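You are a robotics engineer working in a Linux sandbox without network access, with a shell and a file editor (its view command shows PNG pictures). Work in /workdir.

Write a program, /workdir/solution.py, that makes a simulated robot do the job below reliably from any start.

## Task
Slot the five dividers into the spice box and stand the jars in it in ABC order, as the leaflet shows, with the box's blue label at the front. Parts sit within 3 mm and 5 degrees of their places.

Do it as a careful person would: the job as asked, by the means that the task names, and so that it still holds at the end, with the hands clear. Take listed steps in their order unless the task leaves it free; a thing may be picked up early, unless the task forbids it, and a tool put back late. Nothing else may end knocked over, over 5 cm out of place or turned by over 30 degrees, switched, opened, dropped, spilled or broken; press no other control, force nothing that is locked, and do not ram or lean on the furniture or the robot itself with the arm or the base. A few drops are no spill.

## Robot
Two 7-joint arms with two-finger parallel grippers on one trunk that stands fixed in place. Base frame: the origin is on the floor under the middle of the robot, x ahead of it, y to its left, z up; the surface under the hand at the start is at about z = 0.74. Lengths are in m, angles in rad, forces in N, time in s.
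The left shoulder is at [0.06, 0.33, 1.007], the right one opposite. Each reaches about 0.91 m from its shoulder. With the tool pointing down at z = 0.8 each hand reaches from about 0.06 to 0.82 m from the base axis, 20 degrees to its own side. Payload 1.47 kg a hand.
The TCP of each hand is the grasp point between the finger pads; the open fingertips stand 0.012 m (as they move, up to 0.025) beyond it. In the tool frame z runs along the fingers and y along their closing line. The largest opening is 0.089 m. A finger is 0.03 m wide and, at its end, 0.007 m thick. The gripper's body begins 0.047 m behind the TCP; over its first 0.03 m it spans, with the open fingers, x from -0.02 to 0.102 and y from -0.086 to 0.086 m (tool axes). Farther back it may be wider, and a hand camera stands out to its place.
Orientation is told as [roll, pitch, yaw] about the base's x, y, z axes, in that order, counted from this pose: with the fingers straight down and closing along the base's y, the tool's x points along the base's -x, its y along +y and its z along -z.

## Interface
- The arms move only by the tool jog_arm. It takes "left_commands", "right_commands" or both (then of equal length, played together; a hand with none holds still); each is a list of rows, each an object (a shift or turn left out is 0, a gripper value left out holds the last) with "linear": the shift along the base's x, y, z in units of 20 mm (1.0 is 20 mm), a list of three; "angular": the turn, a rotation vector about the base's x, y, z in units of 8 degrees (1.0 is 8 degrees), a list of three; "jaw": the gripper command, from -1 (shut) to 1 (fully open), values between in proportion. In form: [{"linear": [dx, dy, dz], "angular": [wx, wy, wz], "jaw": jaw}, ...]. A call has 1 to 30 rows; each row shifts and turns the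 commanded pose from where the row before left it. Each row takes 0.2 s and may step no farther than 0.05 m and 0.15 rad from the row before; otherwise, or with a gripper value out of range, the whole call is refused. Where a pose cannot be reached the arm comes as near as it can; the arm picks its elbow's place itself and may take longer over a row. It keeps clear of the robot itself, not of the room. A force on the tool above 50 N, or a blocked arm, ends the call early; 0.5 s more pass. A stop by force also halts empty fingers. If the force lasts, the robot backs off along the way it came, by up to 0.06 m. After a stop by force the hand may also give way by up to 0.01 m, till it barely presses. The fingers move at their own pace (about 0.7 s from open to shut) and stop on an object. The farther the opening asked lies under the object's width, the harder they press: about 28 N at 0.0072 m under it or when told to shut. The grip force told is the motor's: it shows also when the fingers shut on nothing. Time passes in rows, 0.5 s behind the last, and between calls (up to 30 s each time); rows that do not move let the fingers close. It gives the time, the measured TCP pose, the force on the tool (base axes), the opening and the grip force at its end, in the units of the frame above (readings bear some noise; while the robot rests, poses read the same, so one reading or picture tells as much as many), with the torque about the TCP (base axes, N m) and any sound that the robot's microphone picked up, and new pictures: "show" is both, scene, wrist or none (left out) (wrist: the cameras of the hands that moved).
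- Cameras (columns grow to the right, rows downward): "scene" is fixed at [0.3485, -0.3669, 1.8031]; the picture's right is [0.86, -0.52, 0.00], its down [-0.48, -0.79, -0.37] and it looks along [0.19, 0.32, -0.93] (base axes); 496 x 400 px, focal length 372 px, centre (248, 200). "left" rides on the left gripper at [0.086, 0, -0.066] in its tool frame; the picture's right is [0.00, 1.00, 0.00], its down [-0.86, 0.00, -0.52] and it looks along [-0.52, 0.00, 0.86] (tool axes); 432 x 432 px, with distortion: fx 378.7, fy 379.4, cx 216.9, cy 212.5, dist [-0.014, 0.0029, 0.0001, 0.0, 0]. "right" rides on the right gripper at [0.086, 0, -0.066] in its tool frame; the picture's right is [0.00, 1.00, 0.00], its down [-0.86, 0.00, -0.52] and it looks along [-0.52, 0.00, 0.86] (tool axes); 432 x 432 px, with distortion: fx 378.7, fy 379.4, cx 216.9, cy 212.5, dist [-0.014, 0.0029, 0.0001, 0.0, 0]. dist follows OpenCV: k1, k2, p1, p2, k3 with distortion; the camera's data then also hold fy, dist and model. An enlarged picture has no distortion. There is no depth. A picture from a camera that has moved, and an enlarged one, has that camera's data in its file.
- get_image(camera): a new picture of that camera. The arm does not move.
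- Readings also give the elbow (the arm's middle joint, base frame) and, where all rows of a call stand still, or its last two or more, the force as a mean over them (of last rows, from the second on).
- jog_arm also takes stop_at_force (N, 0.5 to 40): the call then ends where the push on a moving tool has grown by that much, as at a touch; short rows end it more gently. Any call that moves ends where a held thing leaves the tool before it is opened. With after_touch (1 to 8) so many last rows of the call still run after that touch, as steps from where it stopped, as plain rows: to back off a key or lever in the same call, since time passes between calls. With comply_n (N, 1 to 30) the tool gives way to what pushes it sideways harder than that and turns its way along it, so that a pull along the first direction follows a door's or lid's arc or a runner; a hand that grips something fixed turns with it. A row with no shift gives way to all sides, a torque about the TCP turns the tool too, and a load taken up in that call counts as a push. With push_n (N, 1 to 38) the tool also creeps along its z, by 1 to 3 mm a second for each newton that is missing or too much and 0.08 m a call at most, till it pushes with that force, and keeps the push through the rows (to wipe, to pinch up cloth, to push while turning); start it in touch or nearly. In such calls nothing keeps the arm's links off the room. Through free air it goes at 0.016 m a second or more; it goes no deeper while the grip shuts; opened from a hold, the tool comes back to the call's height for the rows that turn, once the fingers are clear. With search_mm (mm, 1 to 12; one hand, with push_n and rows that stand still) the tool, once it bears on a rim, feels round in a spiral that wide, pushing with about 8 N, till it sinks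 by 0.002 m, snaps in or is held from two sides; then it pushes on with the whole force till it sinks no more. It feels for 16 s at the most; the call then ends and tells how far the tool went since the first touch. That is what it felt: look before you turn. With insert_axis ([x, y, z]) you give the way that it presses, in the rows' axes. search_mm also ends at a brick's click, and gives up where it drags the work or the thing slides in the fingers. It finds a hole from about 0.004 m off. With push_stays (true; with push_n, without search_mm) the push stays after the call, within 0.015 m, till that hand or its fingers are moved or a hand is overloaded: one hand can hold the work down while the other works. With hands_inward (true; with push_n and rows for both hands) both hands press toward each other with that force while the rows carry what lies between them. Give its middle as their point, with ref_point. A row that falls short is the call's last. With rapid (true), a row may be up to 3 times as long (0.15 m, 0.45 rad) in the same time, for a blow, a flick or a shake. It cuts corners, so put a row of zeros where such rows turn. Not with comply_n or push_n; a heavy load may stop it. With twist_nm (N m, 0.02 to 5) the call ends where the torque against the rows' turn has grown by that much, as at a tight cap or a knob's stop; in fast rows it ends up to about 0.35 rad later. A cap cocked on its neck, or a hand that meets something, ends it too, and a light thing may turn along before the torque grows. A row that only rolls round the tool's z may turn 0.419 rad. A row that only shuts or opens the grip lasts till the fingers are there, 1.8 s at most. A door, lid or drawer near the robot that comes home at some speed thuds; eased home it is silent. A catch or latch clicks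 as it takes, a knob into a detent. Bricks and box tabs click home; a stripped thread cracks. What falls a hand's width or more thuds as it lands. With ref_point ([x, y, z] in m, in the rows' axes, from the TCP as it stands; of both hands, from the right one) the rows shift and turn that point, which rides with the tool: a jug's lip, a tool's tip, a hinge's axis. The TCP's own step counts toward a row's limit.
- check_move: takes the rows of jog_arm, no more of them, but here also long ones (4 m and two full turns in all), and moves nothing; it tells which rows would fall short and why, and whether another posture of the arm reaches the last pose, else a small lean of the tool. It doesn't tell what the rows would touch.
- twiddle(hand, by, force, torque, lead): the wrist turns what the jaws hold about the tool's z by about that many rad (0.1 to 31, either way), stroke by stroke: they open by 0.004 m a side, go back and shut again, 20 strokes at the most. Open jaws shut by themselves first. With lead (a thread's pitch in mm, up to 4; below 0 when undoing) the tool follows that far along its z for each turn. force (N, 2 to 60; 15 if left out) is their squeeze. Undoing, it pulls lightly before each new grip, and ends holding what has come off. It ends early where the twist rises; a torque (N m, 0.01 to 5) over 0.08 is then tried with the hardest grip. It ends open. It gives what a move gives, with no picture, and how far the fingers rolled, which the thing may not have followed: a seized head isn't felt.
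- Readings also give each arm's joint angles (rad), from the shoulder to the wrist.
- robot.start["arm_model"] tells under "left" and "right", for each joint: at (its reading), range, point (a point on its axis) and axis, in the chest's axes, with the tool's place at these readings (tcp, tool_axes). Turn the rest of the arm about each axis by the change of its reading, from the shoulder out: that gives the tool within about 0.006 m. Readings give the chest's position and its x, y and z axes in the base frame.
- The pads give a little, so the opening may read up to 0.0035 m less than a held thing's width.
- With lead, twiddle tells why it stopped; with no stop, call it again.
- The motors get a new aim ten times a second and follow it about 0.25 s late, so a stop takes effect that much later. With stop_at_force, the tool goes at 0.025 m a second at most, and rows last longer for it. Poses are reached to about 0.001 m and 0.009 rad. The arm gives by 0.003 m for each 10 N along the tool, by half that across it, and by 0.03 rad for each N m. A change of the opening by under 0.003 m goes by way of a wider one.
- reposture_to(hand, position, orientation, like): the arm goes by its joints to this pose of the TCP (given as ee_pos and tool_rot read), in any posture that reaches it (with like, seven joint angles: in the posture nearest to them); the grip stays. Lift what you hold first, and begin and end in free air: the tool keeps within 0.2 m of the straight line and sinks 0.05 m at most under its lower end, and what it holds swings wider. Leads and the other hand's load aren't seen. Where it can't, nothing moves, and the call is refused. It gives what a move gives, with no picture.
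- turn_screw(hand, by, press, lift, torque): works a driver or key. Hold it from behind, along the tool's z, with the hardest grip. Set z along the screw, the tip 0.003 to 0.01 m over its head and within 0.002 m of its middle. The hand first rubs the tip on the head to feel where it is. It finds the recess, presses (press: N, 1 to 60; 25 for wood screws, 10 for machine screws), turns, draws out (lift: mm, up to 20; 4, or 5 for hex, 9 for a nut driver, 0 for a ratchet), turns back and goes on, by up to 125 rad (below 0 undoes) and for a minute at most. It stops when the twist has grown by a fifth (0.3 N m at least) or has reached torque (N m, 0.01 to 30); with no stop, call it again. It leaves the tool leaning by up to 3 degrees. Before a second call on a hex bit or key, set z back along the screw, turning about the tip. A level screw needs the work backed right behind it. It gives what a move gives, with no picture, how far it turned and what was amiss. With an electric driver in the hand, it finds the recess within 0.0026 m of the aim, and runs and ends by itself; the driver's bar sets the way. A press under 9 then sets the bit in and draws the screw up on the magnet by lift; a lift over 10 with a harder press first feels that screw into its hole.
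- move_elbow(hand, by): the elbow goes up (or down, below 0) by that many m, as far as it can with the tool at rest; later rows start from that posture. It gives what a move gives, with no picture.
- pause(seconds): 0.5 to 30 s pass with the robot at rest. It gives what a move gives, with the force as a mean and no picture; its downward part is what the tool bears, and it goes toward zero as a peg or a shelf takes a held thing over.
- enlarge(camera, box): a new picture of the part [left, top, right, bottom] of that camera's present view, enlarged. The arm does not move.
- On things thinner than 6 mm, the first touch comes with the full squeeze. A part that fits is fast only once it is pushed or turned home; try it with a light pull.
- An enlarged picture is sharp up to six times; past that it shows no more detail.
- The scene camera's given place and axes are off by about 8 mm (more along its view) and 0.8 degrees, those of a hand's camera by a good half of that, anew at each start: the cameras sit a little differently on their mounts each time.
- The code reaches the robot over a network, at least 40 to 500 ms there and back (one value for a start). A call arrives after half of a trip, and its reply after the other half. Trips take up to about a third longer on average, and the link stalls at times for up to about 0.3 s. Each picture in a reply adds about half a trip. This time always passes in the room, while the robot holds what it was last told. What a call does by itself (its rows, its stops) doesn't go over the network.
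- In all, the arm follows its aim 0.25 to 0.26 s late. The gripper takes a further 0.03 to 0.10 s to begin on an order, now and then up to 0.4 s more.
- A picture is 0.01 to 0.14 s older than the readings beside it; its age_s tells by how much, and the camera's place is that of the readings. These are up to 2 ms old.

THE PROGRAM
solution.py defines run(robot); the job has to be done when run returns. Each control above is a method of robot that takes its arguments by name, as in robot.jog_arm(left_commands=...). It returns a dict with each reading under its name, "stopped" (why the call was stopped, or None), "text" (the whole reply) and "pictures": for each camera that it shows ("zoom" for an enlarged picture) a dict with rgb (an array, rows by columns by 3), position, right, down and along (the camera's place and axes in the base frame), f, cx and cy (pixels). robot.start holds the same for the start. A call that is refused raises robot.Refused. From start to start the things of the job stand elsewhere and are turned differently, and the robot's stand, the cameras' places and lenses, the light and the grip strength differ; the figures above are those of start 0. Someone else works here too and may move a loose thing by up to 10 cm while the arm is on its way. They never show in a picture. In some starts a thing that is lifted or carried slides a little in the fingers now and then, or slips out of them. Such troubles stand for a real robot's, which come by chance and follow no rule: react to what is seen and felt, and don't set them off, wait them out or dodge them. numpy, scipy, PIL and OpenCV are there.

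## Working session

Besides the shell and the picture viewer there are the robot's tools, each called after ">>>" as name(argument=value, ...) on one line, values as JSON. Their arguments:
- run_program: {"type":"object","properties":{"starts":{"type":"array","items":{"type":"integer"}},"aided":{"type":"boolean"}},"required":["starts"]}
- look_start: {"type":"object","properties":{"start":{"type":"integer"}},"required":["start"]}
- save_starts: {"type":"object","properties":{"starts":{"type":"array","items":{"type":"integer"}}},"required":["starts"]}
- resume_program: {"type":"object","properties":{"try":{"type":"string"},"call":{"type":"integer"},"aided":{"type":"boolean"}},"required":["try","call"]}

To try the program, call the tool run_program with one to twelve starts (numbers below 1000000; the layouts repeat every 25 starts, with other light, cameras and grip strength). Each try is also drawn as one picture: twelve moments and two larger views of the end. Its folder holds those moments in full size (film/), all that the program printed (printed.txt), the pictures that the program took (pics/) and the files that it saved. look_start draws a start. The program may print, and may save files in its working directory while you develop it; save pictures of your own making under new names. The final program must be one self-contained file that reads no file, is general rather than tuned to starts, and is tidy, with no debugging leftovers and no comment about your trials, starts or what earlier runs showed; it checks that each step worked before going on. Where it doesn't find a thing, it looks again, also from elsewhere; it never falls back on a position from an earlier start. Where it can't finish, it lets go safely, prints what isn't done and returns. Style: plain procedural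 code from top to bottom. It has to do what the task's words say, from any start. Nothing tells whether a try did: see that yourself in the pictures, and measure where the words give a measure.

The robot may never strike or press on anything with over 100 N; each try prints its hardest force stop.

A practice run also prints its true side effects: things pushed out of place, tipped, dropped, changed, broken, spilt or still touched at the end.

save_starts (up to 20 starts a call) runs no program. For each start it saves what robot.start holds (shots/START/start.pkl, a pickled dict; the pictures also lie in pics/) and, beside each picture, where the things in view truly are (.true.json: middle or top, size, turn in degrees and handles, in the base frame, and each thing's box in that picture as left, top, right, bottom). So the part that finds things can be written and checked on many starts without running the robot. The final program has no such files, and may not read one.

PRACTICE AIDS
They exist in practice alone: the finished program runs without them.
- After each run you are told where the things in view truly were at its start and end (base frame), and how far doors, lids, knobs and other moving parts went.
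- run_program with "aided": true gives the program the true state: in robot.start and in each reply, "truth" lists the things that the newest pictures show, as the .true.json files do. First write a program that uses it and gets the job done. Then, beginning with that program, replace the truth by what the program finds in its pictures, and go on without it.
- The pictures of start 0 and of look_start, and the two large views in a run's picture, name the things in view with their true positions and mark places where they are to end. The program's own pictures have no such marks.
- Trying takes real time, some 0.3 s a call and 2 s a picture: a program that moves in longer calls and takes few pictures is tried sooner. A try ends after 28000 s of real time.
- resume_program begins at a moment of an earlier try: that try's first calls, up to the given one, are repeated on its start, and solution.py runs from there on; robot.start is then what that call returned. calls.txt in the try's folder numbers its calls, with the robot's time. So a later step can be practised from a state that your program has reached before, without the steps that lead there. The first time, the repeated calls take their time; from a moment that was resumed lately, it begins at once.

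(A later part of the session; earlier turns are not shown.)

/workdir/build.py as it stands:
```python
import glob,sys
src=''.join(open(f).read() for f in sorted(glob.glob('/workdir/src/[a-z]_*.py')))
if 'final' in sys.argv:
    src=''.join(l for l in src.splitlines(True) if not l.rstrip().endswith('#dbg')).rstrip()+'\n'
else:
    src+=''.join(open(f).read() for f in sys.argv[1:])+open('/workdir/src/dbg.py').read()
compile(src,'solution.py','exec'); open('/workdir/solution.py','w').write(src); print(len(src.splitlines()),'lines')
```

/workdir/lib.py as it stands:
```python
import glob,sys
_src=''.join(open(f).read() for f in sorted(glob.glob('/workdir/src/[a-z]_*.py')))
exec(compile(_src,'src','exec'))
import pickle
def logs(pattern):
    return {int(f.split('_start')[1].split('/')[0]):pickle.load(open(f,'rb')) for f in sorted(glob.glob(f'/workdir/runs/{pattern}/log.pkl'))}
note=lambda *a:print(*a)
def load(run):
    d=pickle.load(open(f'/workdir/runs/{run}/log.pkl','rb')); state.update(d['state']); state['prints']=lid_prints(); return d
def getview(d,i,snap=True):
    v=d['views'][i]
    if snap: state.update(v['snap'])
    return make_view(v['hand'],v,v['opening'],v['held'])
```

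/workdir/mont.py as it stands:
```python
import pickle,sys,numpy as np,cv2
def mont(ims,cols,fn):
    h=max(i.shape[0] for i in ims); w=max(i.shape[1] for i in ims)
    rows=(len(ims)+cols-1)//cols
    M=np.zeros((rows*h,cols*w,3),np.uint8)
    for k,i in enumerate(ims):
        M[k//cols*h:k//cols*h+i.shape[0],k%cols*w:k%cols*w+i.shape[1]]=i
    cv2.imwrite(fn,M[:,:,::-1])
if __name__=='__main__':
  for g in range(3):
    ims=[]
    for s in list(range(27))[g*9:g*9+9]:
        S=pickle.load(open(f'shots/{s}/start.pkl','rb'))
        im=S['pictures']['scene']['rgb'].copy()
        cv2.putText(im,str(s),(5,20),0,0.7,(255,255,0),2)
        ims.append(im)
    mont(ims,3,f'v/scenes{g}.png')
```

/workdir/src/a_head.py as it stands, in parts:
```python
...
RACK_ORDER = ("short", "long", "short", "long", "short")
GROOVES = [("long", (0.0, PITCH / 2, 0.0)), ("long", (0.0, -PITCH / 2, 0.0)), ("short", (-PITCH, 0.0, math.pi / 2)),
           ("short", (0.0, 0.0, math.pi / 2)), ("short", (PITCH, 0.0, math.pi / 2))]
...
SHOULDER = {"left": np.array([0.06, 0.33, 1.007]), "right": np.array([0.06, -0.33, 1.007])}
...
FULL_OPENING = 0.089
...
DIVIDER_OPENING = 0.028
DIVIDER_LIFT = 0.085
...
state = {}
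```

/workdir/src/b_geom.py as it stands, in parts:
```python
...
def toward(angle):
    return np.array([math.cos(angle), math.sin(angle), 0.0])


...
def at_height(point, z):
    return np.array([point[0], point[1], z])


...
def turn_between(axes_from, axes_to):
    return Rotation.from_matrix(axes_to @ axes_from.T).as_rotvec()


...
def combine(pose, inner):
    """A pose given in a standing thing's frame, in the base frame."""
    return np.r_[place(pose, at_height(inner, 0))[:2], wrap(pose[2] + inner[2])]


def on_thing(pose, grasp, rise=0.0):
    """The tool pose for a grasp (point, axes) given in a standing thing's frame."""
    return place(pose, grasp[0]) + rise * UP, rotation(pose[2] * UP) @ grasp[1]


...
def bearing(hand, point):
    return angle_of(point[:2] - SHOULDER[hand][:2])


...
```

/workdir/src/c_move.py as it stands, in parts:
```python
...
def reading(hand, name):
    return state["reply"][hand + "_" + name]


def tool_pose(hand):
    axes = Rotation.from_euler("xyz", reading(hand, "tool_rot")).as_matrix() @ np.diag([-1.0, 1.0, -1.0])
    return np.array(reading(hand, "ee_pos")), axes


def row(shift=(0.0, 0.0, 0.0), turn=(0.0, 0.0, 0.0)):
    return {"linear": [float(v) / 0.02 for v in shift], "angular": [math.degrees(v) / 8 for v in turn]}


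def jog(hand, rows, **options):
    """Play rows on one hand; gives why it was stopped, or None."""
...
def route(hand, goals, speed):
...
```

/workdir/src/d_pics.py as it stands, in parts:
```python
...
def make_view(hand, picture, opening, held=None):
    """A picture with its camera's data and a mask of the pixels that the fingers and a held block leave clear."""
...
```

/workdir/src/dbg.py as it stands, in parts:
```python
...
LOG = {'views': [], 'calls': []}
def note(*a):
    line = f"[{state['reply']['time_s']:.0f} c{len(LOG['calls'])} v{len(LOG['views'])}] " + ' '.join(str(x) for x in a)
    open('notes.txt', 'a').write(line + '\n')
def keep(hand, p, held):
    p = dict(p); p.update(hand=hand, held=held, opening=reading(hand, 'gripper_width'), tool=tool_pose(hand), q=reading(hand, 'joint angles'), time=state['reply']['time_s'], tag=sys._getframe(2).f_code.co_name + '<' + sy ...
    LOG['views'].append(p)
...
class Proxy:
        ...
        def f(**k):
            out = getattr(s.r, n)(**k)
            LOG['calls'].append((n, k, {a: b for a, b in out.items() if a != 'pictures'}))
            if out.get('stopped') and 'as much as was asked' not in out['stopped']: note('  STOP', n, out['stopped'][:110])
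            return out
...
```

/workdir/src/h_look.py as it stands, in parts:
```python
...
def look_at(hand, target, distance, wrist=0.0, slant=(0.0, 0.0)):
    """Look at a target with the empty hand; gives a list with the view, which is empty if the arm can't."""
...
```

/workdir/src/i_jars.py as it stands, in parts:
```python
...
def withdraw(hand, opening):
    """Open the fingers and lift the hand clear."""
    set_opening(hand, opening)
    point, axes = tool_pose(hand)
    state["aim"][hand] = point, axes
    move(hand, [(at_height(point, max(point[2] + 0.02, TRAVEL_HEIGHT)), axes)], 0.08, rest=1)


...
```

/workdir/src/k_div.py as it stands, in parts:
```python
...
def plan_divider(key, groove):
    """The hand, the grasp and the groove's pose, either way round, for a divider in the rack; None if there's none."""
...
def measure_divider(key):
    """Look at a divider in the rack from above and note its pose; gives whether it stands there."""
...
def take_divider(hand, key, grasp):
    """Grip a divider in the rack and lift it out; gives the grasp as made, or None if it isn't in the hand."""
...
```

>>> run_program(starts=[309,310,311,313,314,315,316,319,320,321,322,323])

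```text
start 309: the program ran to its end; ended at 993 s after 440 calls; force stops 0; side effects: none; picture: runs/023_start309/film.png
truly, at the start (base frame, m): spice box middle [0.628, -0.165, 0.766], turned -78.0 degrees; long divider middle [0.672, -0.469, 0.766], turned -113.0 degrees; long divider middle [0.598, -0.437, 0.766], turned -113.0 degrees; short divider middle [0.561, -0.421, 0.766], turned -113.0 degrees; short divider middle [0.635, -0.453, 0.766], turned -113.0 degrees; short divider middle [0.708, -0.484, 0.766], turned -113.0 degrees; anise jar middle [0.68, 0.191, 0.779], turned -84.0 degrees; basil jar middle [0.775, 0.118, 0.779], turned -92.0 degrees; chilli jar middle [0.521, 0.216, 0.779], turned -133.0 degrees; dill jar middle [0.687, 0.027, 0.779], turned -15.0 degrees; fennel jar middle [0.852, 0.22, 0.779], turned -76.0 degrees; ginger jar middle [0.517, 0.029, 0.779], turned -78.0 degrees; mace jar middle [0.677, 0.295, 0.779], turned -91.0 degrees; nutmeg jar middle [0.525, 0.109, 0.779], turned -109.0 degrees; pepper jar middle [0.777, 0.044, 0.779], turned -97.0 degrees; salt jar middle [0.69, 0.105, 0.779], turned -108.0 degrees
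truly, at the end (base frame, m): spice box middle [0.439, -0.094, 0.766], turned -90.0 degrees; long divider middle [0.41, -0.094, 0.772], turned -90.0 degrees; long divider middle [0.468, -0.094, 0.772], turned -90.0 degrees; short divider middle [0.44, -0.035, 0.772], turned 180.0 degrees; short divider middle [0.439, -0.093, 0.772], turned 180.0 degrees; short divider middle [0.44, -0.151, 0.772], turned 180.0 degrees; anise jar middle [0.496, -0.006, 0.791], turned -89.0 degrees; basil jar middle [0.498, -0.066, 0.791], turned -90.0 degrees; chilli jar middle [0.497, -0.122, 0.791], turned -90.0 degrees; dill jar middle [0.498, -0.182, 0.791], turned -90.0 degrees; fennel jar middle [0.438, -0.007, 0.791], turned -90.0 degrees; ginger jar middle [0.439, -0.065, 0.791], turned -90.0 degrees; mace jar middle [0.438, -0.124, 0.791], turned -90.0 degrees; nutmeg jar middle [0.439, -0.182, 0.791], turned -90.0 degrees; pepper jar middle [0.381, -0.008, 0.791], turned -89.0 degrees; salt jar middle [0.38, -0.065, 0.791], turned -90.0 degrees

start 310: the program ran to its end; ended at 780 s after 378 calls; force stops 0; side effects: none; picture: runs/023_start310/film.png
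truly, at the start (base frame, m): spice box middle [0.653, -0.074, 0.766], turned -94.0 degrees; long divider middle [0.564, -0.383, 0.766], turned -116.0 degrees; long divider middle [0.492, -0.348, 0.766], turned -116.0 degrees; short divider middle [0.456, -0.33, 0.766], turned -116.0 degrees; short divider middle [0.528, -0.365, 0.766], turned -116.0 degrees; short divider middle [0.6, -0.401, 0.766], turned -116.0 degrees; anise jar middle [0.635, 0.285, 0.779], turned -85.0 degrees; basil jar middle [0.723, 0.194, 0.779], turned -96.0 degrees; chilli jar middle [0.474, 0.321, 0.779], turned -90.0 degrees; dill jar middle [0.624, 0.1, 0.779], turned -101.0 degrees; fennel jar middle [0.849, 0.34, 0.779], turned -64.0 degrees; ginger jar middle [0.474, 0.021, 0.779], turned -125.0 degrees; mace jar middle [0.593, 0.404, 0.779], turned 171.0 degrees; nutmeg jar middle [0.549, 0.305, 0.779], turned -106.0 degrees; pepper jar middle [0.728, 0.101, 0.779], turned -122.0 degrees; salt jar middle [0.629, 0.18, 0.779], turned -102.0 degrees
truly, at the end (base frame, m): spice box middle [0.484, -0.051, 0.766], turned -91.0 degrees; long divider middle [0.455, -0.051, 0.772], turned -91.0 degrees; long divider middle [0.513, -0.051, 0.772], turned -91.0 degrees; short divider middle [0.484, 0.007, 0.772], turned 179.0 degrees; short divider middle [0.483, -0.051, 0.772], turned 179.0 degrees; short divider middle [0.484, -0.109, 0.772], turned 179.0 degrees; anise jar middle [0.543, 0.036, 0.791], turned -91.0 degrees; basil jar middle [0.542, -0.023, 0.791], turned -91.0 degrees; chilli jar middle [0.54, -0.081, 0.791], turned -91.0 degrees; dill jar middle [0.54, -0.138, 0.791], turned -90.0 degrees; fennel jar middle [0.485, 0.036, 0.791], turned -91.0 degrees; ginger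 jar middle [0.484, -0.02, 0.791], turned -90.0 degrees; mace jar middle [0.482, -0.08, 0.791], turned -89.0 degrees; nutmeg jar middle [0.483, -0.138, 0.791], turned -90.0 degrees; pepper jar middle [0.426, 0.036, 0.791], turned -91.0 degrees; salt jar middle [0.425, -0.021, 0.791], turned -91.0 degrees

start 311: the program ran to its end; ended at 879 s after 412 calls; force stops 0; side effects: none; picture: runs/023_start311/film.png
truly, at the start (base frame, m): spice box middle [0.641, -0.044, 0.766], turned -90.0 degrees; long divider middle [0.601, -0.328, 0.766], turned -110.0 degrees; long divider middle [0.526, -0.3, 0.766], turned -110.0 degrees; short divider middle [0.489, -0.286, 0.766], turned -110.0 degrees; short divider middle [0.564, -0.314, 0.766], turned -110.0 degrees; short divider middle [0.639, -0.342, 0.766], turned -110.0 degrees; anise jar middle [0.637, 0.343, 0.779], turned -84.0 degrees; basil jar middle [0.72, 0.259, 0.779], turned -90.0 degrees; chilli jar middle [0.535, 0.41, 0.779], turned -81.0 degrees; dill jar middle [0.636, 0.167, 0.779], turned -113.0 degrees; fennel jar middle [0.796, 0.406, 0.779], turned -42.0 degrees; ginger jar middle [0.53, 0.16, 0.779], turned -93.0 degrees; mace jar middle [0.606, 0.45, 0.779], turned -90.0 degrees; nutmeg jar middle [0.556, 0.322, 0.779], turned -120.0 degrees; pepper jar middle [0.764, 0.2, 0.779], turned -94.0 degrees; salt jar middle [0.646, 0.252, 0.779], turned -122.0 degrees
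truly, at the end (base frame, m): spice box middle [0.531, -0.006, 0.766], turned -90.0 degrees; long divider middle [0.503, -0.006, 0.772], turned -91.0 degrees; long divider middle [0.561, -0.006, 0.772], turned -90.0 degrees; short divider middle [0.532, 0.052, 0.772], turned 179.0 degrees; short divider middle [0.532, -0.006, 0.772], turned 180.0 degrees; short divider middle [0.532, -0.064, 0.772], turned 179.0 degrees; anise jar middle [0.591, 0.08, 0.791], turned -90.0 degrees; basil jar middle [0.59, 0.022, 0.791], turned -91.0 degrees; chilli jar middle [0.59, -0.036, 0.791], turned -90.0 degrees; dill jar middle [0.589, -0.094, 0.791], turned -90.0 degrees; fennel jar middle [0.533, 0.08, 0.791], turned -90.0 degrees; ginger jar middle [0.533, 0.023, 0.791], turned -90.0 degrees; mace jar middle [0.532, -0.034, 0.791], turned -90.0 degrees; nutmeg jar middle [0.531, -0.093, 0.791], turned -90.0 degrees; pepper jar middle [0.475, 0.081, 0.791], turned -90.0 degrees; salt jar middle [0.474, 0.023, 0.791], turned -91.0 degrees

start 313: the program ran to its end; ended at 203 s after 87 calls; force stops 0; side effects: none; picture: runs/023_start313/film.png
truly, at the start (base frame, m): spice box middle [0.644, 0.016, 0.766], turned 4.0 degrees; long divider middle [0.642, -0.285, 0.766], turned -121.0 degrees; long divider middle [0.574, -0.243, 0.766], turned -121.0 degrees; short divider middle [0.54, -0.222, 0.766], turned -121.0 degrees; short divider middle [0.608, -0.264, 0.766], turned -121.0 degrees; short divider middle [0.676, -0.306, 0.766], turned -121.0 degrees; anise jar middle [0.633, 0.332, 0.779], turned -94.0 degrees; basil jar middle [0.713, 0.251, 0.779], turned -110.0 degrees; chilli jar middle [0.453, 0.42, 0.779], turned -136.0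 degrees; dill jar middle [0.62, 0.166, 0.779], turned -96.0 degrees; fennel jar middle [0.801, 0.299, 0.779], turned -76.0 degrees; ginger jar middle [0.513, 0.186, 0.779], turned -68.0 degrees; mace jar middle [0.611, 0.448, 0.779], turned -101.0 degrees; nutmeg jar middle [0.547, 0.359, 0.779], turned -120.0 degrees; pepper jar middle [0.722, 0.174, 0.779], turned -91.0 degrees; salt jar middle [0.627, 0.234, 0.779], turned -90.0 degrees
truly, at the end (base frame, m): spice box middle [0.457, -0.005, 0.766], turned -89.0 degrees; long divider middle [0.642, -0.285, 0.766], turned -121.0 degrees; long divider middle [0.589, -0.253, 0.762], turned -121.0 degrees; short divider middle [0.54, -0.222, 0.766], turned -121.0 degrees; short divider middle [0.608, -0.264, 0.766], turned -121.0 degrees; short divider middle [0.676, -0.306, 0.766], turned -121.0 degrees; anise jar middle [0.633, 0.332, 0.779], turned -94.0 degrees; basil jar middle [0.713, 0.251, 0.779], turned -110.0 degrees; chilli jar middle [0.453, 0.42, 0.779], turned -136.0 degrees; dill jar middle [0.62, 0.166, 0.779], turned -96.0 degrees; fennel jar middle [0.801, 0.299, 0.779], turned -76.0 degrees; ginger jar middle [0.513, 0.186, 0.779], turned -68.0 degrees; mace jar middle [0.611, 0.448, 0.779], turned -101.0 degrees; nutmeg jar middle [0.547, 0.359, 0.779], turned -120.0 degrees; pepper jar middle [0.722, 0.174, 0.779], turned -91.0 degrees; salt jar middle [0.627, 0.234, 0.779], turned -90.0 degrees
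Not done: a long divider could not be fitted

start 314: the program ran to its end; ended at 970 s after 416 calls; force stops 0; side effects: none; picture: runs/023_start314/film.png
truly, at the start (base frame, m): spice box middle [0.638, -0.135, 0.766], turned -96.0 degrees; long divider middle [0.685, -0.45, 0.766], turned -105.0 degrees; long divider middle [0.608, -0.429, 0.766], turned -105.0 degrees; short divider middle [0.569, -0.418, 0.766], turned -105.0 degrees; short divider middle [0.647, -0.439, 0.766], turned -105.0 degrees; short divider middle [0.724, -0.46, 0.766], turned -105.0 degrees; anise jar middle [0.695, 0.227, 0.779], turned -91.0 degrees; basil jar middle [0.838, 0.1, 0.779], turned -84.0 degrees; chilli jar middle [0.502, 0.324, 0.779], turned -117.0 degrees; dill jar middle [0.701, 0.064, 0.779], turned 78.0 degrees; fennel jar middle [0.825, 0.312, 0.779], turned -45.0 degrees; ginger jar middle [0.503, 0.067, 0.779], turned 112.0 degrees; mace jar middle [0.743, 0.349, 0.779], turned -89.0 degrees; nutmeg jar middle [0.605, 0.24, 0.779], turned -107.0 degrees; pepper jar middle [0.77, 0.064, 0.779], turned 15.0 degrees; salt jar middle [0.586, 0.078, 0.779], turned -109.0 degrees
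truly, at the end (base frame, m): spice box middle [0.441, -0.096, 0.766], turned -91.0 degrees; long divider middle [0.412, -0.096, 0.772], turned -91.0 degrees; long divider middle [0.47, -0.096, 0.772], turned -91.0 degrees; short divider middle [0.441, -0.038, 0.772], turned 179.0 degrees; short divider middle [0.441, -0.096, 0.772], turned 179.0 degrees; short divider middle [0.441, -0.154, 0.772], turned 179.0 degrees; anise jar middle [0.5, -0.01, 0.791], turned -91.0 degrees; basil jar middle [0.5, -0.067, 0.791], turned -91.0 degrees; chilli jar middle [0.499, -0.126, 0.791], turned -90.0 degrees; dill jar middle [0.499, -0.183, 0.791], turned -90.0 degrees; fennel jar middle [0.442, -0.009, 0.791], turned -91.0 degrees; ginger jar middle [0.442, -0.068, 0.791], turned -91.0 degrees; mace jar middle [0.442, -0.125, 0.791], turned -89.0 degrees; nutmeg jar middle [0.441, -0.182, 0.791], turned -91.0 degrees; pepper jar middle [0.383, -0.008, 0.791], turned -91.0 degrees; salt jar middle [0.384, -0.067, 0.791], turned -91.0 degrees

start 315: the program ran to its end; ended at 830 s after 376 calls; force stops 0; side effects: none; picture: runs/023_start315/film.png
truly, at the start (base frame, m): spice box middle [0.637, 0.035, 0.766], turned -90.0 degrees; long divider middle [0.606, -0.283, 0.766], turned -119.0 degrees; long divider middle [0.536, -0.244, 0.766], turned -119.0 degrees; short divider middle [0.501, -0.224, 0.766], turned -119.0 degrees; short divider middle [0.571, -0.263, 0.766], turned -119.0 degrees; short divider middle [0.641, -0.302, 0.766], turned -119.0 degrees; anise jar middle [0.646, 0.389, 0.779], turned -179.0 degrees; basil jar middle [0.747, 0.309, 0.779], turned -111.0 degrees; chilli jar middle [0.525, 0.476, 0.779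], turned -127.0 degrees; dill jar middle [0.616, 0.213, 0.779], turned -109.0 degrees; fennel jar middle [0.828, 0.372, 0.779], turned -50.0 degrees; ginger jar middle [0.462, 0.224, 0.779], turned 9.0 degrees; mace jar middle [0.602, 0.505, 0.779], turned -75.0 degrees; nutmeg jar middle [0.455, 0.362, 0.779], turned -139.0 degrees; pepper jar middle [0.722, 0.231, 0.779], turned -102.0 degrees; salt jar middle [0.632, 0.309, 0.779], turned -137.0 degrees
truly, at the end (base frame, m): spice box middle [0.532, 0.01, 0.766], turned -90.0 degrees; long divider middle [0.503, 0.01, 0.772], turned -89.0 degrees; long divider middle [0.561, 0.011, 0.772], turned -89.0 degrees; short divider middle [0.532, 0.068, 0.772], turned -180.0 degrees; short divider middle [0.532, 0.01, 0.772], turned -180.0 degrees; short divider middle [0.534, -0.047, 0.772], turned -180.0 degrees; anise jar middle [0.591, 0.098, 0.791], turned -89.0 degrees; basil jar middle [0.59, 0.04, 0.791], turned -89.0 degrees; chilli jar middle [0.591, -0.017, 0.791], turned -89.0 degrees; dill jar middle [0.591, -0.076, 0.791], turned -89.0 degrees; fennel jar middle [0.532, 0.098, 0.791], turned -90.0 degrees; ginger jar middle [0.533, 0.04, 0.791], turned -90.0 degrees; mace jar middle [0.532, -0.019, 0.791], turned -88.0 degrees; nutmeg jar middle [0.533, -0.077, 0.791], turned -90.0 degrees; pepper jar middle [0.473, 0.097, 0.791], turned -89.0 degrees; salt jar middle [0.476, 0.039, 0.791], turned -90.0 degrees

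start 316: the program ran to its end; ended at 908 s after 427 calls; force stops 0; side effects: none; picture: runs/023_start316/film.png
truly, at the start (base frame, m): spice box middle [0.617, -0.132, 0.766], turned -86.0 degrees; long divider middle [0.719, -0.386, 0.766], turned -54.0 degrees; long divider middle [0.655, -0.433, 0.766], turned -54.0 degrees; short divider middle [0.622, -0.457, 0.766], turned -54.0 degrees; short divider middle [0.687, -0.409, 0.766], turned -54.0 degrees; short divider middle [0.751, -0.362, 0.766], turned -54.0 degrees; anise jar middle [0.688, 0.232, 0.779], turned -97.0 degrees; basil jar middle [0.756, 0.142, 0.779], turned -83.0 degrees; chilli jar middle [0.525, 0.204, 0.779], turned -129.0 degrees; dill jar middle [0.695, 0.078, 0.779], turned -99.0 degrees; fennel jar middle [0.786, 0.339, 0.779], turned 143.0 degrees; ginger jar middle [0.583, 0.04, 0.779], turned -98.0 degrees; mace jar middle [0.64, 0.343, 0.779], turned -103.0 degrees; nutmeg jar middle [0.62, 0.255, 0.779], turned -120.0 degrees; pepper jar middle [0.762, 0.0, 0.779], turned -100.0 degrees; salt jar middle [0.676, 0.163, 0.779], turned -111.0 degrees
truly, at the end (base frame, m): spice box middle [0.428, -0.106, 0.766], turned -90.0 degrees; long divider middle [0.4, -0.105, 0.772], turned 89.0 degrees; long divider middle [0.458, -0.106, 0.772], turned 90.0 degrees; short divider middle [0.429, -0.048, 0.772], turned 0.0 degrees; short divider middle [0.428, -0.105, 0.772], turned 0.0 degrees; short divider middle [0.429, -0.163, 0.772], turned 0.0 degrees; anise jar middle [0.486, -0.018, 0.791], turned -90.0 degrees; basil jar middle [0.486, -0.076, 0.791], turned -90.0 degrees; chilli jar middle [0.486, -0.133, 0.791], turned -90.0 degrees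; dill jar middle [0.486, -0.192, 0.791], turned -90.0 degrees; fennel jar middle [0.429, -0.02, 0.791], turned -90.0 degrees; ginger jar middle [0.428, -0.075, 0.791], turned -91.0 degrees; mace jar middle [0.43, -0.134, 0.791], turned -90.0 degrees; nutmeg jar middle [0.429, -0.193, 0.791], turned -90.0 degrees; pepper jar middle [0.37, -0.019, 0.791], turned -89.0 degrees; salt jar middle [0.371, -0.076, 0.791], turned -90.0 degrees

start 319: the program ran to its end; ended at 421 s after 173 calls; force stops 0; side effects: none; picture: runs/023_start319/film.png
truly, at the start (base frame, m): spice box middle [0.588, -0.167, 0.766], turned -88.0 degrees; long divider middle [0.553, -0.448, 0.766], turned -60.0 degrees; long divider middle [0.484, -0.488, 0.766], turned -60.0 degrees; short divider middle [0.449, -0.508, 0.766], turned -60.0 degrees; short divider middle [0.518, -0.468, 0.766], turned -60.0 degrees; short divider middle [0.588, -0.428, 0.766], turned -60.0 degrees; anise jar middle [0.63, 0.193, 0.779], turned -108.0 degrees; basil jar middle [0.823, 0.055, 0.779], turned 97.0 degrees; chilli jar middle [0.454, 0.214, 0.779], turned -84.0 degrees; dill jar middle [0.637, 0.02, 0.779], turned -100.0 degrees; fennel jar middle [0.841, 0.243, 0.779], turned -50.0 degrees; ginger jar middle [0.437, -0.043, 0.779], turned -66.0 degrees; mace jar middle [0.599, 0.308, 0.779], turned -100.0 degrees; nutmeg jar middle [0.438, 0.113, 0.779], turned -109.0 degrees; pepper jar middle [0.742, 0.029, 0.779], turned -125.0 degrees; salt jar middle [0.654, 0.098, 0.779], turned -124.0 degrees
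truly, at the end (base frame, m): spice box middle [0.413, -0.126, 0.766], turned -90.0 degrees; short divider middle [0.46, -0.352, 0.755], turned -40.0 degrees; short divider middle [0.588, -0.428, 0.766], turned -60.0 degrees; anise jar middle [0.63, 0.193, 0.779], turned -108.0 degrees; basil jar middle [0.823, 0.055, 0.779], turned 97.0 degrees; chilli jar middle [0.454, 0.214, 0.779], turned -84.0 degrees; dill jar middle [0.637, 0.02, 0.779], turned -100.0 degrees; fennel jar middle [0.841, 0.243, 0.779], turned -50.0 degrees; ginger jar middle [0.387, 0.037, 0.779], turned -43.0 degrees; mace jar middle [0.599, 0.308, 0.779], turned -100.0 degrees; nutmeg jar middle [0.438, 0.113, 0.779], turned -109.0 degrees; pepper jar middle [0.742, 0.029, 0.779], turned -125.0 degrees; salt jar middle [0.654, 0.098, 0.779], turned -124.0 degrees; thyme jar middle [0.5, 0.06, 0.779], turned -87.0 degrees; turmeric jar middle [0.713, 0.22, 0.779], turned -131.0 degrees; divider stand middle [0.519, -0.468, 0.75], turned -60.0 degrees
Not done: a short divider was not found

start 320: the program ran to its end; ended at 952 s after 423 calls; force stops 0; side effects: none; picture: runs/023_start320/film.png
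truly, at the start (base frame, m): spice box middle [0.582, -0.004, 0.766], turned 178.0 degrees; long divider middle [0.664, -0.272, 0.766], turned -111.0 degrees; long divider middle [0.59, -0.243, 0.766], turned -111.0 degrees; short divider middle [0.553, -0.228, 0.766], turned -111.0 degrees; short divider middle [0.627, -0.257, 0.766], turned -111.0 degrees; short divider middle [0.702, -0.287, 0.766], turned -111.0 degrees; anise jar middle [0.643, 0.389, 0.779], turned -77.0 degrees; basil jar middle [0.799, 0.248, 0.779], turned -101.0 degrees; chilli jar middle [0.44, 0.351, 0.779], turned -127.0 degrees; dill jar middle [0.5, 0.159, 0.779], turned -78.0 degrees; fennel jar middle [0.706, 0.488, 0.779], turned -109.0 degrees; ginger jar middle [0.557, 0.239, 0.779], turned -86.0 degrees; mace jar middle [0.627, 0.492, 0.779], turned -126.0 degrees; nutmeg jar middle [0.453, 0.28, 0.779], turned -94.0 degrees; pepper jar middle [0.699, 0.179, 0.779], turned -96.0 degrees; salt jar middle [0.691, 0.275, 0.779], turned -105.0 degrees
truly, at the end (base frame, m): spice box middle [0.428, -0.063, 0.766], turned -91.0 degrees; long divider middle [0.399, -0.062, 0.772], turned -91.0 degrees; long divider middle [0.457, -0.064, 0.772], turned -91.0 degrees; short divider middle [0.429, -0.005, 0.772], turned 179.0 degrees; short divider middle [0.429, -0.063, 0.772], turned 179.0 degrees; short divider middle [0.428, -0.121, 0.772], turned 179.0 degrees; anise jar middle [0.488, 0.023, 0.791], turned -91.0 degrees; basil jar middle [0.485, -0.036, 0.791], turned -91.0 degrees; chilli jar middle [0.486, -0.095, 0.791], turned -91.0 degrees; dill jar middle [0.485, -0.152, 0.791], turned -91.0 degrees; fennel jar middle [0.43, 0.024, 0.791], turned -92.0 degrees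; ginger jar middle [0.429, -0.034, 0.791], turned -92.0 degrees; mace jar middle [0.427, -0.093, 0.791], turned -90.0 degrees; nutmeg jar middle [0.427, -0.151, 0.791], turned -90.0 degrees; pepper jar middle [0.372, 0.024, 0.791], turned -91.0 degrees; salt jar middle [0.37, -0.032, 0.791], turned -91.0 degrees

start 321: the program ran to its end; ended at 288 s after 128 calls; force stops 0; side effects: none; picture: runs/023_start321/film.png
truly, at the start (base frame, m): spice box middle [0.64, 0.042, 0.766], turned -91.0 degrees; long divider middle [0.59, -0.212, 0.766], turned -65.0 degrees; long divider middle [0.517, -0.245, 0.766], turned -65.0 degrees; short divider middle [0.481, -0.262, 0.766], turned -65.0 degrees; short divider middle [0.553, -0.228, 0.766], turned -65.0 degrees; short divider middle [0.626, -0.195, 0.766], turned -65.0 degrees; anise jar middle [0.7, 0.386, 0.779], turned -103.0 degrees; basil jar middle [0.763, 0.289, 0.779], turned -91.0 degrees; chilli jar middle [0.609, 0.509, 0.779], turned -105.0 degrees; dill jar middle [0.683, 0.217, 0.779], turned -103.0 degrees; fennel jar middle [0.863, 0.379, 0.779], turned -35.0 degrees; ginger jar middle [0.488, 0.147, 0.779], turned -74.0 degrees; mace jar middle [0.764, 0.46, 0.779], turned -106.0 degrees; nutmeg jar middle [0.61, 0.409, 0.779], turned -109.0 degrees; pepper jar middle [0.753, 0.22, 0.779], turned -117.0 degrees; salt jar middle [0.692, 0.305, 0.779], turned -128.0 degrees
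truly, at the end (base frame, m): spice box middle [0.484, 0.053, 0.766], turned -90.0 degrees; long divider middle [0.59, -0.212, 0.766], turned -65.0 degrees; long divider middle [0.513, 0.052, 0.772], turned 90.0 degrees; short divider middle [0.481, -0.262, 0.766], turned -65.0 degrees; short divider middle [0.553, -0.228, 0.766], turned -65.0 degrees; short divider middle [0.626, -0.195, 0.766], turned -65.0 degrees; anise jar middle [0.7, 0.386, 0.779], turned -103.0 degrees; basil jar middle [0.763, 0.289, 0.779], turned -91.0 degrees; chilli jar middle [0.609, 0.509, 0.779], turned -105.0 degrees; dill jar middle [0.683, 0.217, 0.779], turned -103.0 degrees; fennel jar middle [0.863, 0.379, 0.779], turned -35.0 degrees; ginger jar middle [0.378, -0.142, 0.779], turned -77.0 degrees; mace jar middle [0.764, 0.46, 0.779], turned -106.0 degrees; nutmeg jar middle [0.61, 0.409, 0.779], turned -109.0 degrees; pepper jar middle [0.753, 0.22, 0.779], turned -117.0 degrees; salt jar middle [0.692, 0.305, 0.779], turned -128.0 degrees
Not done: a long divider could not be fitted

start 322: the program ran to its end; ended at 595 s after 253 calls; force stops 0; side effects: none; picture: runs/023_start322/film.png
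truly, at the start (base frame, m): spice box middle [0.599, -0.077, 0.766], turned -19.0 degrees; long divider middle [0.659, -0.413, 0.766], turned -115.0 degrees; long divider middle [0.586, -0.38, 0.766], turned -115.0 degrees; short divider middle [0.55, -0.363, 0.766], turned -115.0 degrees; short divider middle [0.623, -0.396, 0.766], turned -115.0 degrees; short divider middle [0.695, -0.43, 0.766], turned -115.0 degrees; anise jar middle [0.634, 0.278, 0.779], turned -97.0 degrees; basil jar middle [0.781, 0.204, 0.779], turned -98.0 degrees; chilli jar middle [0.488, 0.346, 0.779], turned -92.0 degrees; dill jar middle [0.62, 0.11, 0.779], turned -108.0 degrees; fennel jar middle [0.84, 0.328, 0.779], turned -40.0 degrees; ginger jar middle [0.514, 0.131, 0.779], turned -77.0 degrees; mace jar middle [0.634, 0.369, 0.779], turned -55.0 degrees; nutmeg jar middle [0.565, 0.298, 0.779], turned -85.0 degrees; pepper jar middle [0.697, 0.139, 0.779], turned 117.0 degrees; salt jar middle [0.697, 0.215, 0.779], turned -87.0 degrees
truly, at the end (base frame, m): spice box middle [0.471, -0.063, 0.766], turned -89.0 degrees; long divider middle [0.442, -0.063, 0.772], turned -89.0 degrees; long divider middle [0.5, -0.063, 0.772], turned -89.0 degrees; short divider middle [0.47, -0.005, 0.772], turned -179.0 degrees; short divider middle [0.471, -0.063, 0.772], turned -179.0 degrees; short divider middle [0.471, -0.121, 0.772], turned -179.0 degrees; anise jar middle [0.529, 0.025, 0.791], turned -90.0 degrees; basil jar middle [0.53, -0.035, 0.791], turned -92.0 degrees; chilli jar middle [0.437, 0.318, 0.762], turned -61.0 degrees; dill jar middle [0.62, 0.11, 0.779], turned -108.0 degrees; fennel jar middle [0.84, 0.328, 0.779], turned -40.0 degrees; ginger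 jar middle [0.514, 0.131, 0.779], turned -77.0 degrees; mace jar middle [0.634, 0.369, 0.779], turned -55.0 degrees; nutmeg jar middle [0.565, 0.298, 0.779], turned -85.0 degrees; pepper jar middle [0.697, 0.139, 0.779], turned 117.0 degrees; salt jar middle [0.697, 0.215, 0.779], turned -87.0 degrees
Not done: the chilli jar was not found

start 323: the program ran to its end; ended at 875 s after 395 calls; force stops 0; side effects: none; picture: runs/023_start323/film.png
truly, at the start (base frame, m): spice box middle [0.633, -0.125, 0.766], turned -82.0 degrees; long divider middle [0.583, -0.422, 0.766], turned -97.0 degrees; long divider middle [0.504, -0.412, 0.766], turned -97.0 degrees; short divider middle [0.464, -0.407, 0.766], turned -97.0 degrees; short divider middle [0.543, -0.417, 0.766], turned -97.0 degrees; short divider middle [0.623, -0.428, 0.766], turned -97.0 degrees; anise jar middle [0.645, 0.239, 0.779], turned -99.0 degrees; basil jar middle [0.785, 0.141, 0.779], turned -100.0 degrees; chilli jar middle [0.483, 0.272, 0.779], turned -140.0 degrees; dill jar middle [0.617, 0.076, 0.779], turned -93.0 degrees; fennel jar middle [0.726, 0.294, 0.779], turned -86.0 degrees; ginger jar middle [0.512, 0.079, 0.779], turned -109.0 degrees; mace jar middle [0.649, 0.305, 0.779], turned -82.0 degrees; nutmeg jar middle [0.464, 0.181, 0.779], turned -98.0 degrees; pepper jar middle [0.708, 0.088, 0.779], turned -113.0 degrees; salt jar middle [0.617, 0.155, 0.779], turned -104.0 degrees
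truly, at the end (base frame, m): spice box middle [0.457, -0.082, 0.766], turned -90.0 degrees; long divider middle [0.427, -0.082, 0.772], turned 90.0 degrees; long divider middle [0.485, -0.082, 0.772], turned 90.0 degrees; short divider middle [0.456, -0.024, 0.772], turned 0.0 degrees; short divider middle [0.457, -0.082, 0.772], turned 0.0 degrees; short divider middle [0.457, -0.14, 0.772], turned 0.0 degrees; anise jar middle [0.516, 0.006, 0.791], turned -89.0 degrees; basil jar middle [0.515, -0.052, 0.791], turned -90.0 degrees; chilli jar middle [0.516, -0.11, 0.791], turned -90.0 degrees; dill jar middle [0.516, -0.169, 0.791], turned -89.0 degrees; fennel jar middle [0.456, 0.005, 0.791], turned -90.0 degrees; ginger jar middle [0.457, -0.053, 0.791], turned -91.0 degrees; mace jar middle [0.457, -0.11, 0.791], turned -89.0 degrees; nutmeg jar middle [0.458, -0.169, 0.791], turned -90.0 degrees; pepper jar middle [0.399, 0.007, 0.791], turned -89.0 degrees; salt jar middle [0.399, -0.052, 0.791], turned -91.0 degrees
```

```bash
cd /workdir; for s in 309 310 311 313 314 315 316 319 320 321 322 323; do echo == $s; grep -E "STOP|LOST|MOVED|NOT IN|Not done|REFUSED|missed" runs/023_start$s/notes.txt | cut -c1-170 | head -20; done
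```

```text
== 309
== 310
== 311
[714 c326 v77]   STOP jog_arm stopped in row 9 (left hand): the held thing left the tool; the commanded pose is now the measured one
[716 c326 v77] LOST in carry pepper 0.0 [0.5166 0.101  0.9143]
== 313
[140 c56 v19]   STOP jog_arm stopped in row 11 (right hand): the held thing left the tool; the commanded pose is now the measured one
[143 c56 v19] LOST divider 0.0 [ 0.000528   -0.00018639  0.0848    ]
[162 c66 v22] MOVED divider
[171 c72 v25] MOVED divider
[181 c78 v28] MOVED divider
[197 c86 v31] MOVED divider
[197 c86 v31] Not done: a long divider could not be fitted
== 314
== 315
== 316
== 319
[388 c158 v41]   STOP jog_arm stopped in row 10 (right hand): the held thing left the tool; the commanded pose is now the measured one
[398 c162 v42] NOT IN 0.0 [ 0.414  -0.1261  0.8303]
[417 c172 v45] Not done: a short divider was not found
== 320
[383 c158 v39]   STOP jog_arm stopped in row 11 (right hand): the held thing left the tool; the commanded pose is now the measured one
[387 c158 v39] LOST divider 0.0001 [ 0.00002694 -0.00063809  0.085     ]
[901 c401 v85]   STOP jog_arm stopped in row 10 (left hand): the held thing left the tool; the commanded pose is now the measured one
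[903 c401 v85] LOST turmeric 0.0002 [-0.00260591  0.00026024  0.0915    ]
== 321
[225 c99 v28] MOVED divider
[245 c107 v31] MOVED divider
[256 c113 v34] MOVED divider
[268 c119 v37] MOVED divider
[284 c127 v40] MOVED divider
[284 c127 v40] Not done: a long divider could not be fitted
== 322
[549 c231 v52]   STOP jog_arm stopped in row 10 (left hand): the held thing left the tool; the commanded pose is now the measured one
[552 c231 v52] LOST chilli 0.0 [-0.00132962  0.00118314  0.0982    ]
[591 c252 v60] Not done: the chilli jar was not found
== 323
[761 c339 v79]   STOP jog_arm stopped in row 9 (left hand): the held thing left the tool; the commanded pose is now the measured one
[763 c339 v79] LOST thyme 0.0001 [ 0.00063223 -0.001092    0.0817    ]
[831 c375 v87]   STOP jog_arm stopped in row 9 (left hand): the held thing left the tool; the commanded pose is now the measured one
[833 c375 v87] LOST turmeric 0.0001 [0.00044236 0.00056621 0.0866    ]
```

```bash
cd /workdir && cat > t15.py <<'E'
from lib import *
from mont import mont
ims=[]
for run,idx in (('023_start313',(20,21,22)),('023_start319',(41,43,44)),('023_start321',(25,26,27))):
    d=load(run)
    for i in idx:
        im=d['views'][i]['rgb'].copy(); cv2.putText(im,f"{run[-3:]} {i} {d['views'][i]['tag']}",(2,12),0,0.45,(255,255,0),1); ims.append(im)
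mont(ims,3,'v/a.png')
E
python t15.py; grep -v settle runs/023_start321/notes.txt | tail -22 | cut -c1-150
```

```text
[216 c93 v25]   straightened right [0.194, -0.106, -0.01, 1.92, -0.005, 1.332, 0.185]
[219 c95 v26] box right [-0.1 -0.3  0.9]
[223 c97 v27] divider 3 [ 0.5902 -0.2111 -1.1421] [0.4 0.5 0.3]
[225 c99 v28] MOVED divider
[230 c101 v29] box right [ 0.2 -0.2 -0.5]
[234 c103 v30] divider 3 [ 0.5899 -0.211  -1.1423] [-0.3  0.1 -0.2]
[234 c103 v30]   straighten right [-1.627, -0.545, 1.936, 1.861, -0.045, 1.031, 1.538]
[242 c105 v30]   straightened right [0.115, -0.112, 0.059, 1.925, 0.009, 1.325, 0.171]
[245 c107 v31] MOVED divider
[250 c109 v32] box right [-0.1  0.6  0.1]
[254 c111 v33] divider 3 [ 0.5903 -0.2112 -1.1424] [ 0.4 -0.2 -0.1]
[256 c113 v34] MOVED divider
[261 c115 v35] box right [-0.1 -0.2  0. ]
[265 c117 v36] divider 3 [ 0.5901 -0.2111 -1.1417] [-0.2  0.1  0.7]
[268 c119 v37] MOVED divider
[268 c119 v37]   straighten right [-0.672, 0.649, 1.058, 1.847, -0.656, 1.049, 1.792]
[274 c121 v37]   straightened right [0.213, -0.108, -0.03, 1.922, -0.007, 1.33, 0.187]
[277 c123 v38] box right [-0.2 -0.1  0. ]
[281 c125 v39] divider 3 [ 0.5902 -0.211  -1.1423] [ 0.   0.1 -0.6]
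[284 c127 v40] MOVED divider
[284 c127 v40] Not done: a long divider could not be fitted
[288 c128 v40] real time 218
```

View /workdir/v/a.png

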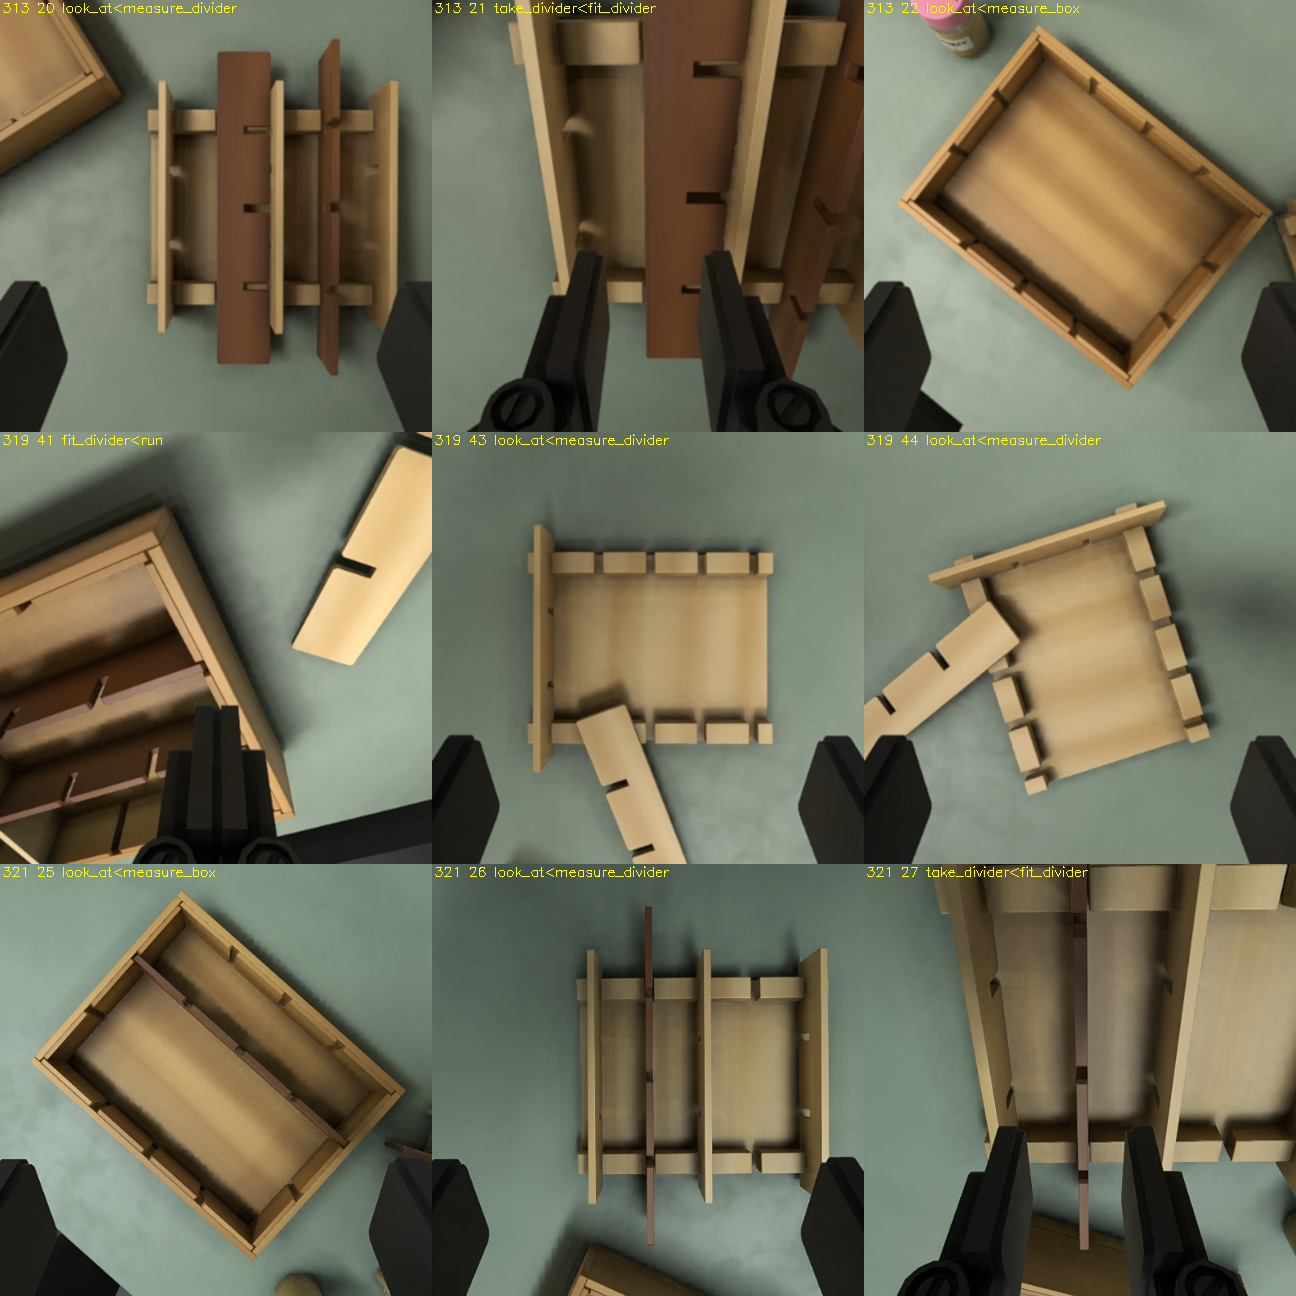

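```bash
cd /workdir && cat > x3.py <<'E'

RNG=np.random.default_rng(0)
TRUTH=[[]]
def look(hand,held=None):
    r=state["robot"].get_image(camera=hand); picture=r["pictures"][hand]; TRUTH[0]=r.get('truth',[])
    if isinstance(TRUTH[0],dict): TRUTH[0]=TRUTH[0].get('things',[])
    view = make_view(hand, picture, reading(hand, "gripper_width"), held)
    keep(hand, picture, held); LOG['views'][-1]['truth']=TRUTH[0]
    return view
def still_there(*a): return True
_fit=fit_divider
def drop_divider(kind,spot):
    key = min((k for k in state["racked"] if RACK_ORDER[k] == kind), key=lambda k: np.linalg.norm(state["racked"][k][:2] - SHOULDER["right"][:2]))
    if not measure_divider(key):
        del state['racked'][key]; return
    plan = plan_divider(key, combine(state["box"], spot))
    if plan is None:
        del state['racked'][key]; return
    hand,grasp,goal=plan
    made=take_divider(hand,key,grasp)
    if made is not None:
        poses=route(hand,[on_thing(goal, made, DIVIDER_LIFT)],0.15)
        k=int(len(poses)*RNG.uniform(0.0,0.95))
        rows=[row(q[0]-p[0],turn_between(p[1],q[1])) for p,q in zip(poses,poses[1:])][:k+3]
        rows[max(len(rows)-3,0)]['jaw']=2*0.012/FULL_OPENING-1
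        jog(hand,rows); state['aim'][hand]=tool_pose(hand)
    at=tool_pose(hand)[0]
    withdraw(hand,DIVIDER_OPENING)
    del state['racked'][key]
    first=len(LOG['views']); c=at_height(at,0.77)
    for w,sl in ((1.3,0.35),(0,0),(-1.3,0.35)):
        look_at('right',c,0.38,w,-sl*toward(bearing('right',c)+w)[:2])
    note('DROP',kind,at.round(3),[(t['name'],t['centre'],t['tilt'],t['yaw']) for t in TRUTH[0] if 'divider' in t['name'] and t['tilt']>3])
    LOG.setdefault('samples',[]).append((kind,first,len(LOG['views']),at))
def fit_divider(kind,spot):
    global RNG
    if spot==GROOVES[0][1]:
        RNG=np.random.default_rng(int(abs(state['rack'][0])*1e5)); state['mode']=RNG.random()
    if kind=='long' and state['mode']<0.45: return _fit(kind,spot)
    drop_divider(kind,spot)
def stand_jar(name): pass
def bring_box_to_front(f=bring_box_to_front): f()
E
python build.py x3.py; python - <<'E'
import pickle
S=pickle.load(open('/workdir/shots/0/start.pkl','rb'))
import json
for h in ('left','right'):
    m=S['arm_model'][h]
    print(h, json.dumps(m)[:1500])
E
```

```text
1456 lines
left {"at": [1.31755, -0.39706, -1.03219, 2.05268, -0.35029, 1.31598, -2.72795], "range": [[-3.05433, 3.05433], [-2.02458, 2.05949], [-3.05433, 3.05433], [-0.05236, 3.15905], [-3.05433, 3.05433], [-1.65806, 3.10669], [-3.05433, 3.05433]], "point": [[0.06, 0.33, 0.0], [0.06, 0.33, 0.0], [0.0316, 0.4397, 0.2702], [0.0815, 0.4269, 0.2806], [0.4125, 0.3108, 0.2649], [0.4125, 0.3108, 0.2649], [0.4821, 0.2803, 0.1679]], "axis": [[0.0, 0.0, -1.0], [0.9681, 0.2506, 0.0], [0.0969, -0.3743, -0.9222], [0.2982, 0.8949, -0.3319], [-0.8863, 0.3887, 0.2517], [0.4017, 0.9158, 0.0003], [-0.0005, -0.0001, 1.0]], "slides": [false, false, false, false, false, false, false], "tcp": [0.4822, 0.2803, 0.0181], "tool_axes":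 [[-1.0, -0.0003, -0.0005], [-0.0003, 1.0, 0.0001], [0.0005, 0.0001, -1.0]]}
right {"at": [1.76837, -0.53547, -1.27531, 2.04099, -0.52971, 1.31039, -2.45428], "range": [[-3.05433, 3.05433], [-2.02458, 2.05949], [-3.05433, 3.05433], [-0.05236, 3.15905], [-3.05433, 3.05433], [-1.65806, 3.10669], [-3.05433, 3.05433]], "point": [[0.06, -0.33, 0.0], [0.06, -0.33, 0.0], [0.0893, -0.4766, 0.252], [0.136, -0.4538, 0.2598], [0.43, -0.2632, 0.2363], [0.43, -0.2632, 0.2363], [0.4888, -0.215, 0.1394]], "axis": [[0.0, 0.0, 1.0], [-0.9806, -0.1962, 0.0], [0.1001, -0.5003, 0.8601], [-0.447, 0.7496, 0.4881], [0.7471, 0.613, -0.2572], [-0.6343, 0.7731, -0.0002], [0.0003, 0.0, -1.0]], "slides": [false, false, false, false, false, false, false], "tcp": [0.4888, -0.215, -0.0104], "tool_axes": [[-1.0, 0.0001, -0.0003], [0.0001, 1.0, 0.0], [0.0003, 0.0, -1.0]]}
```

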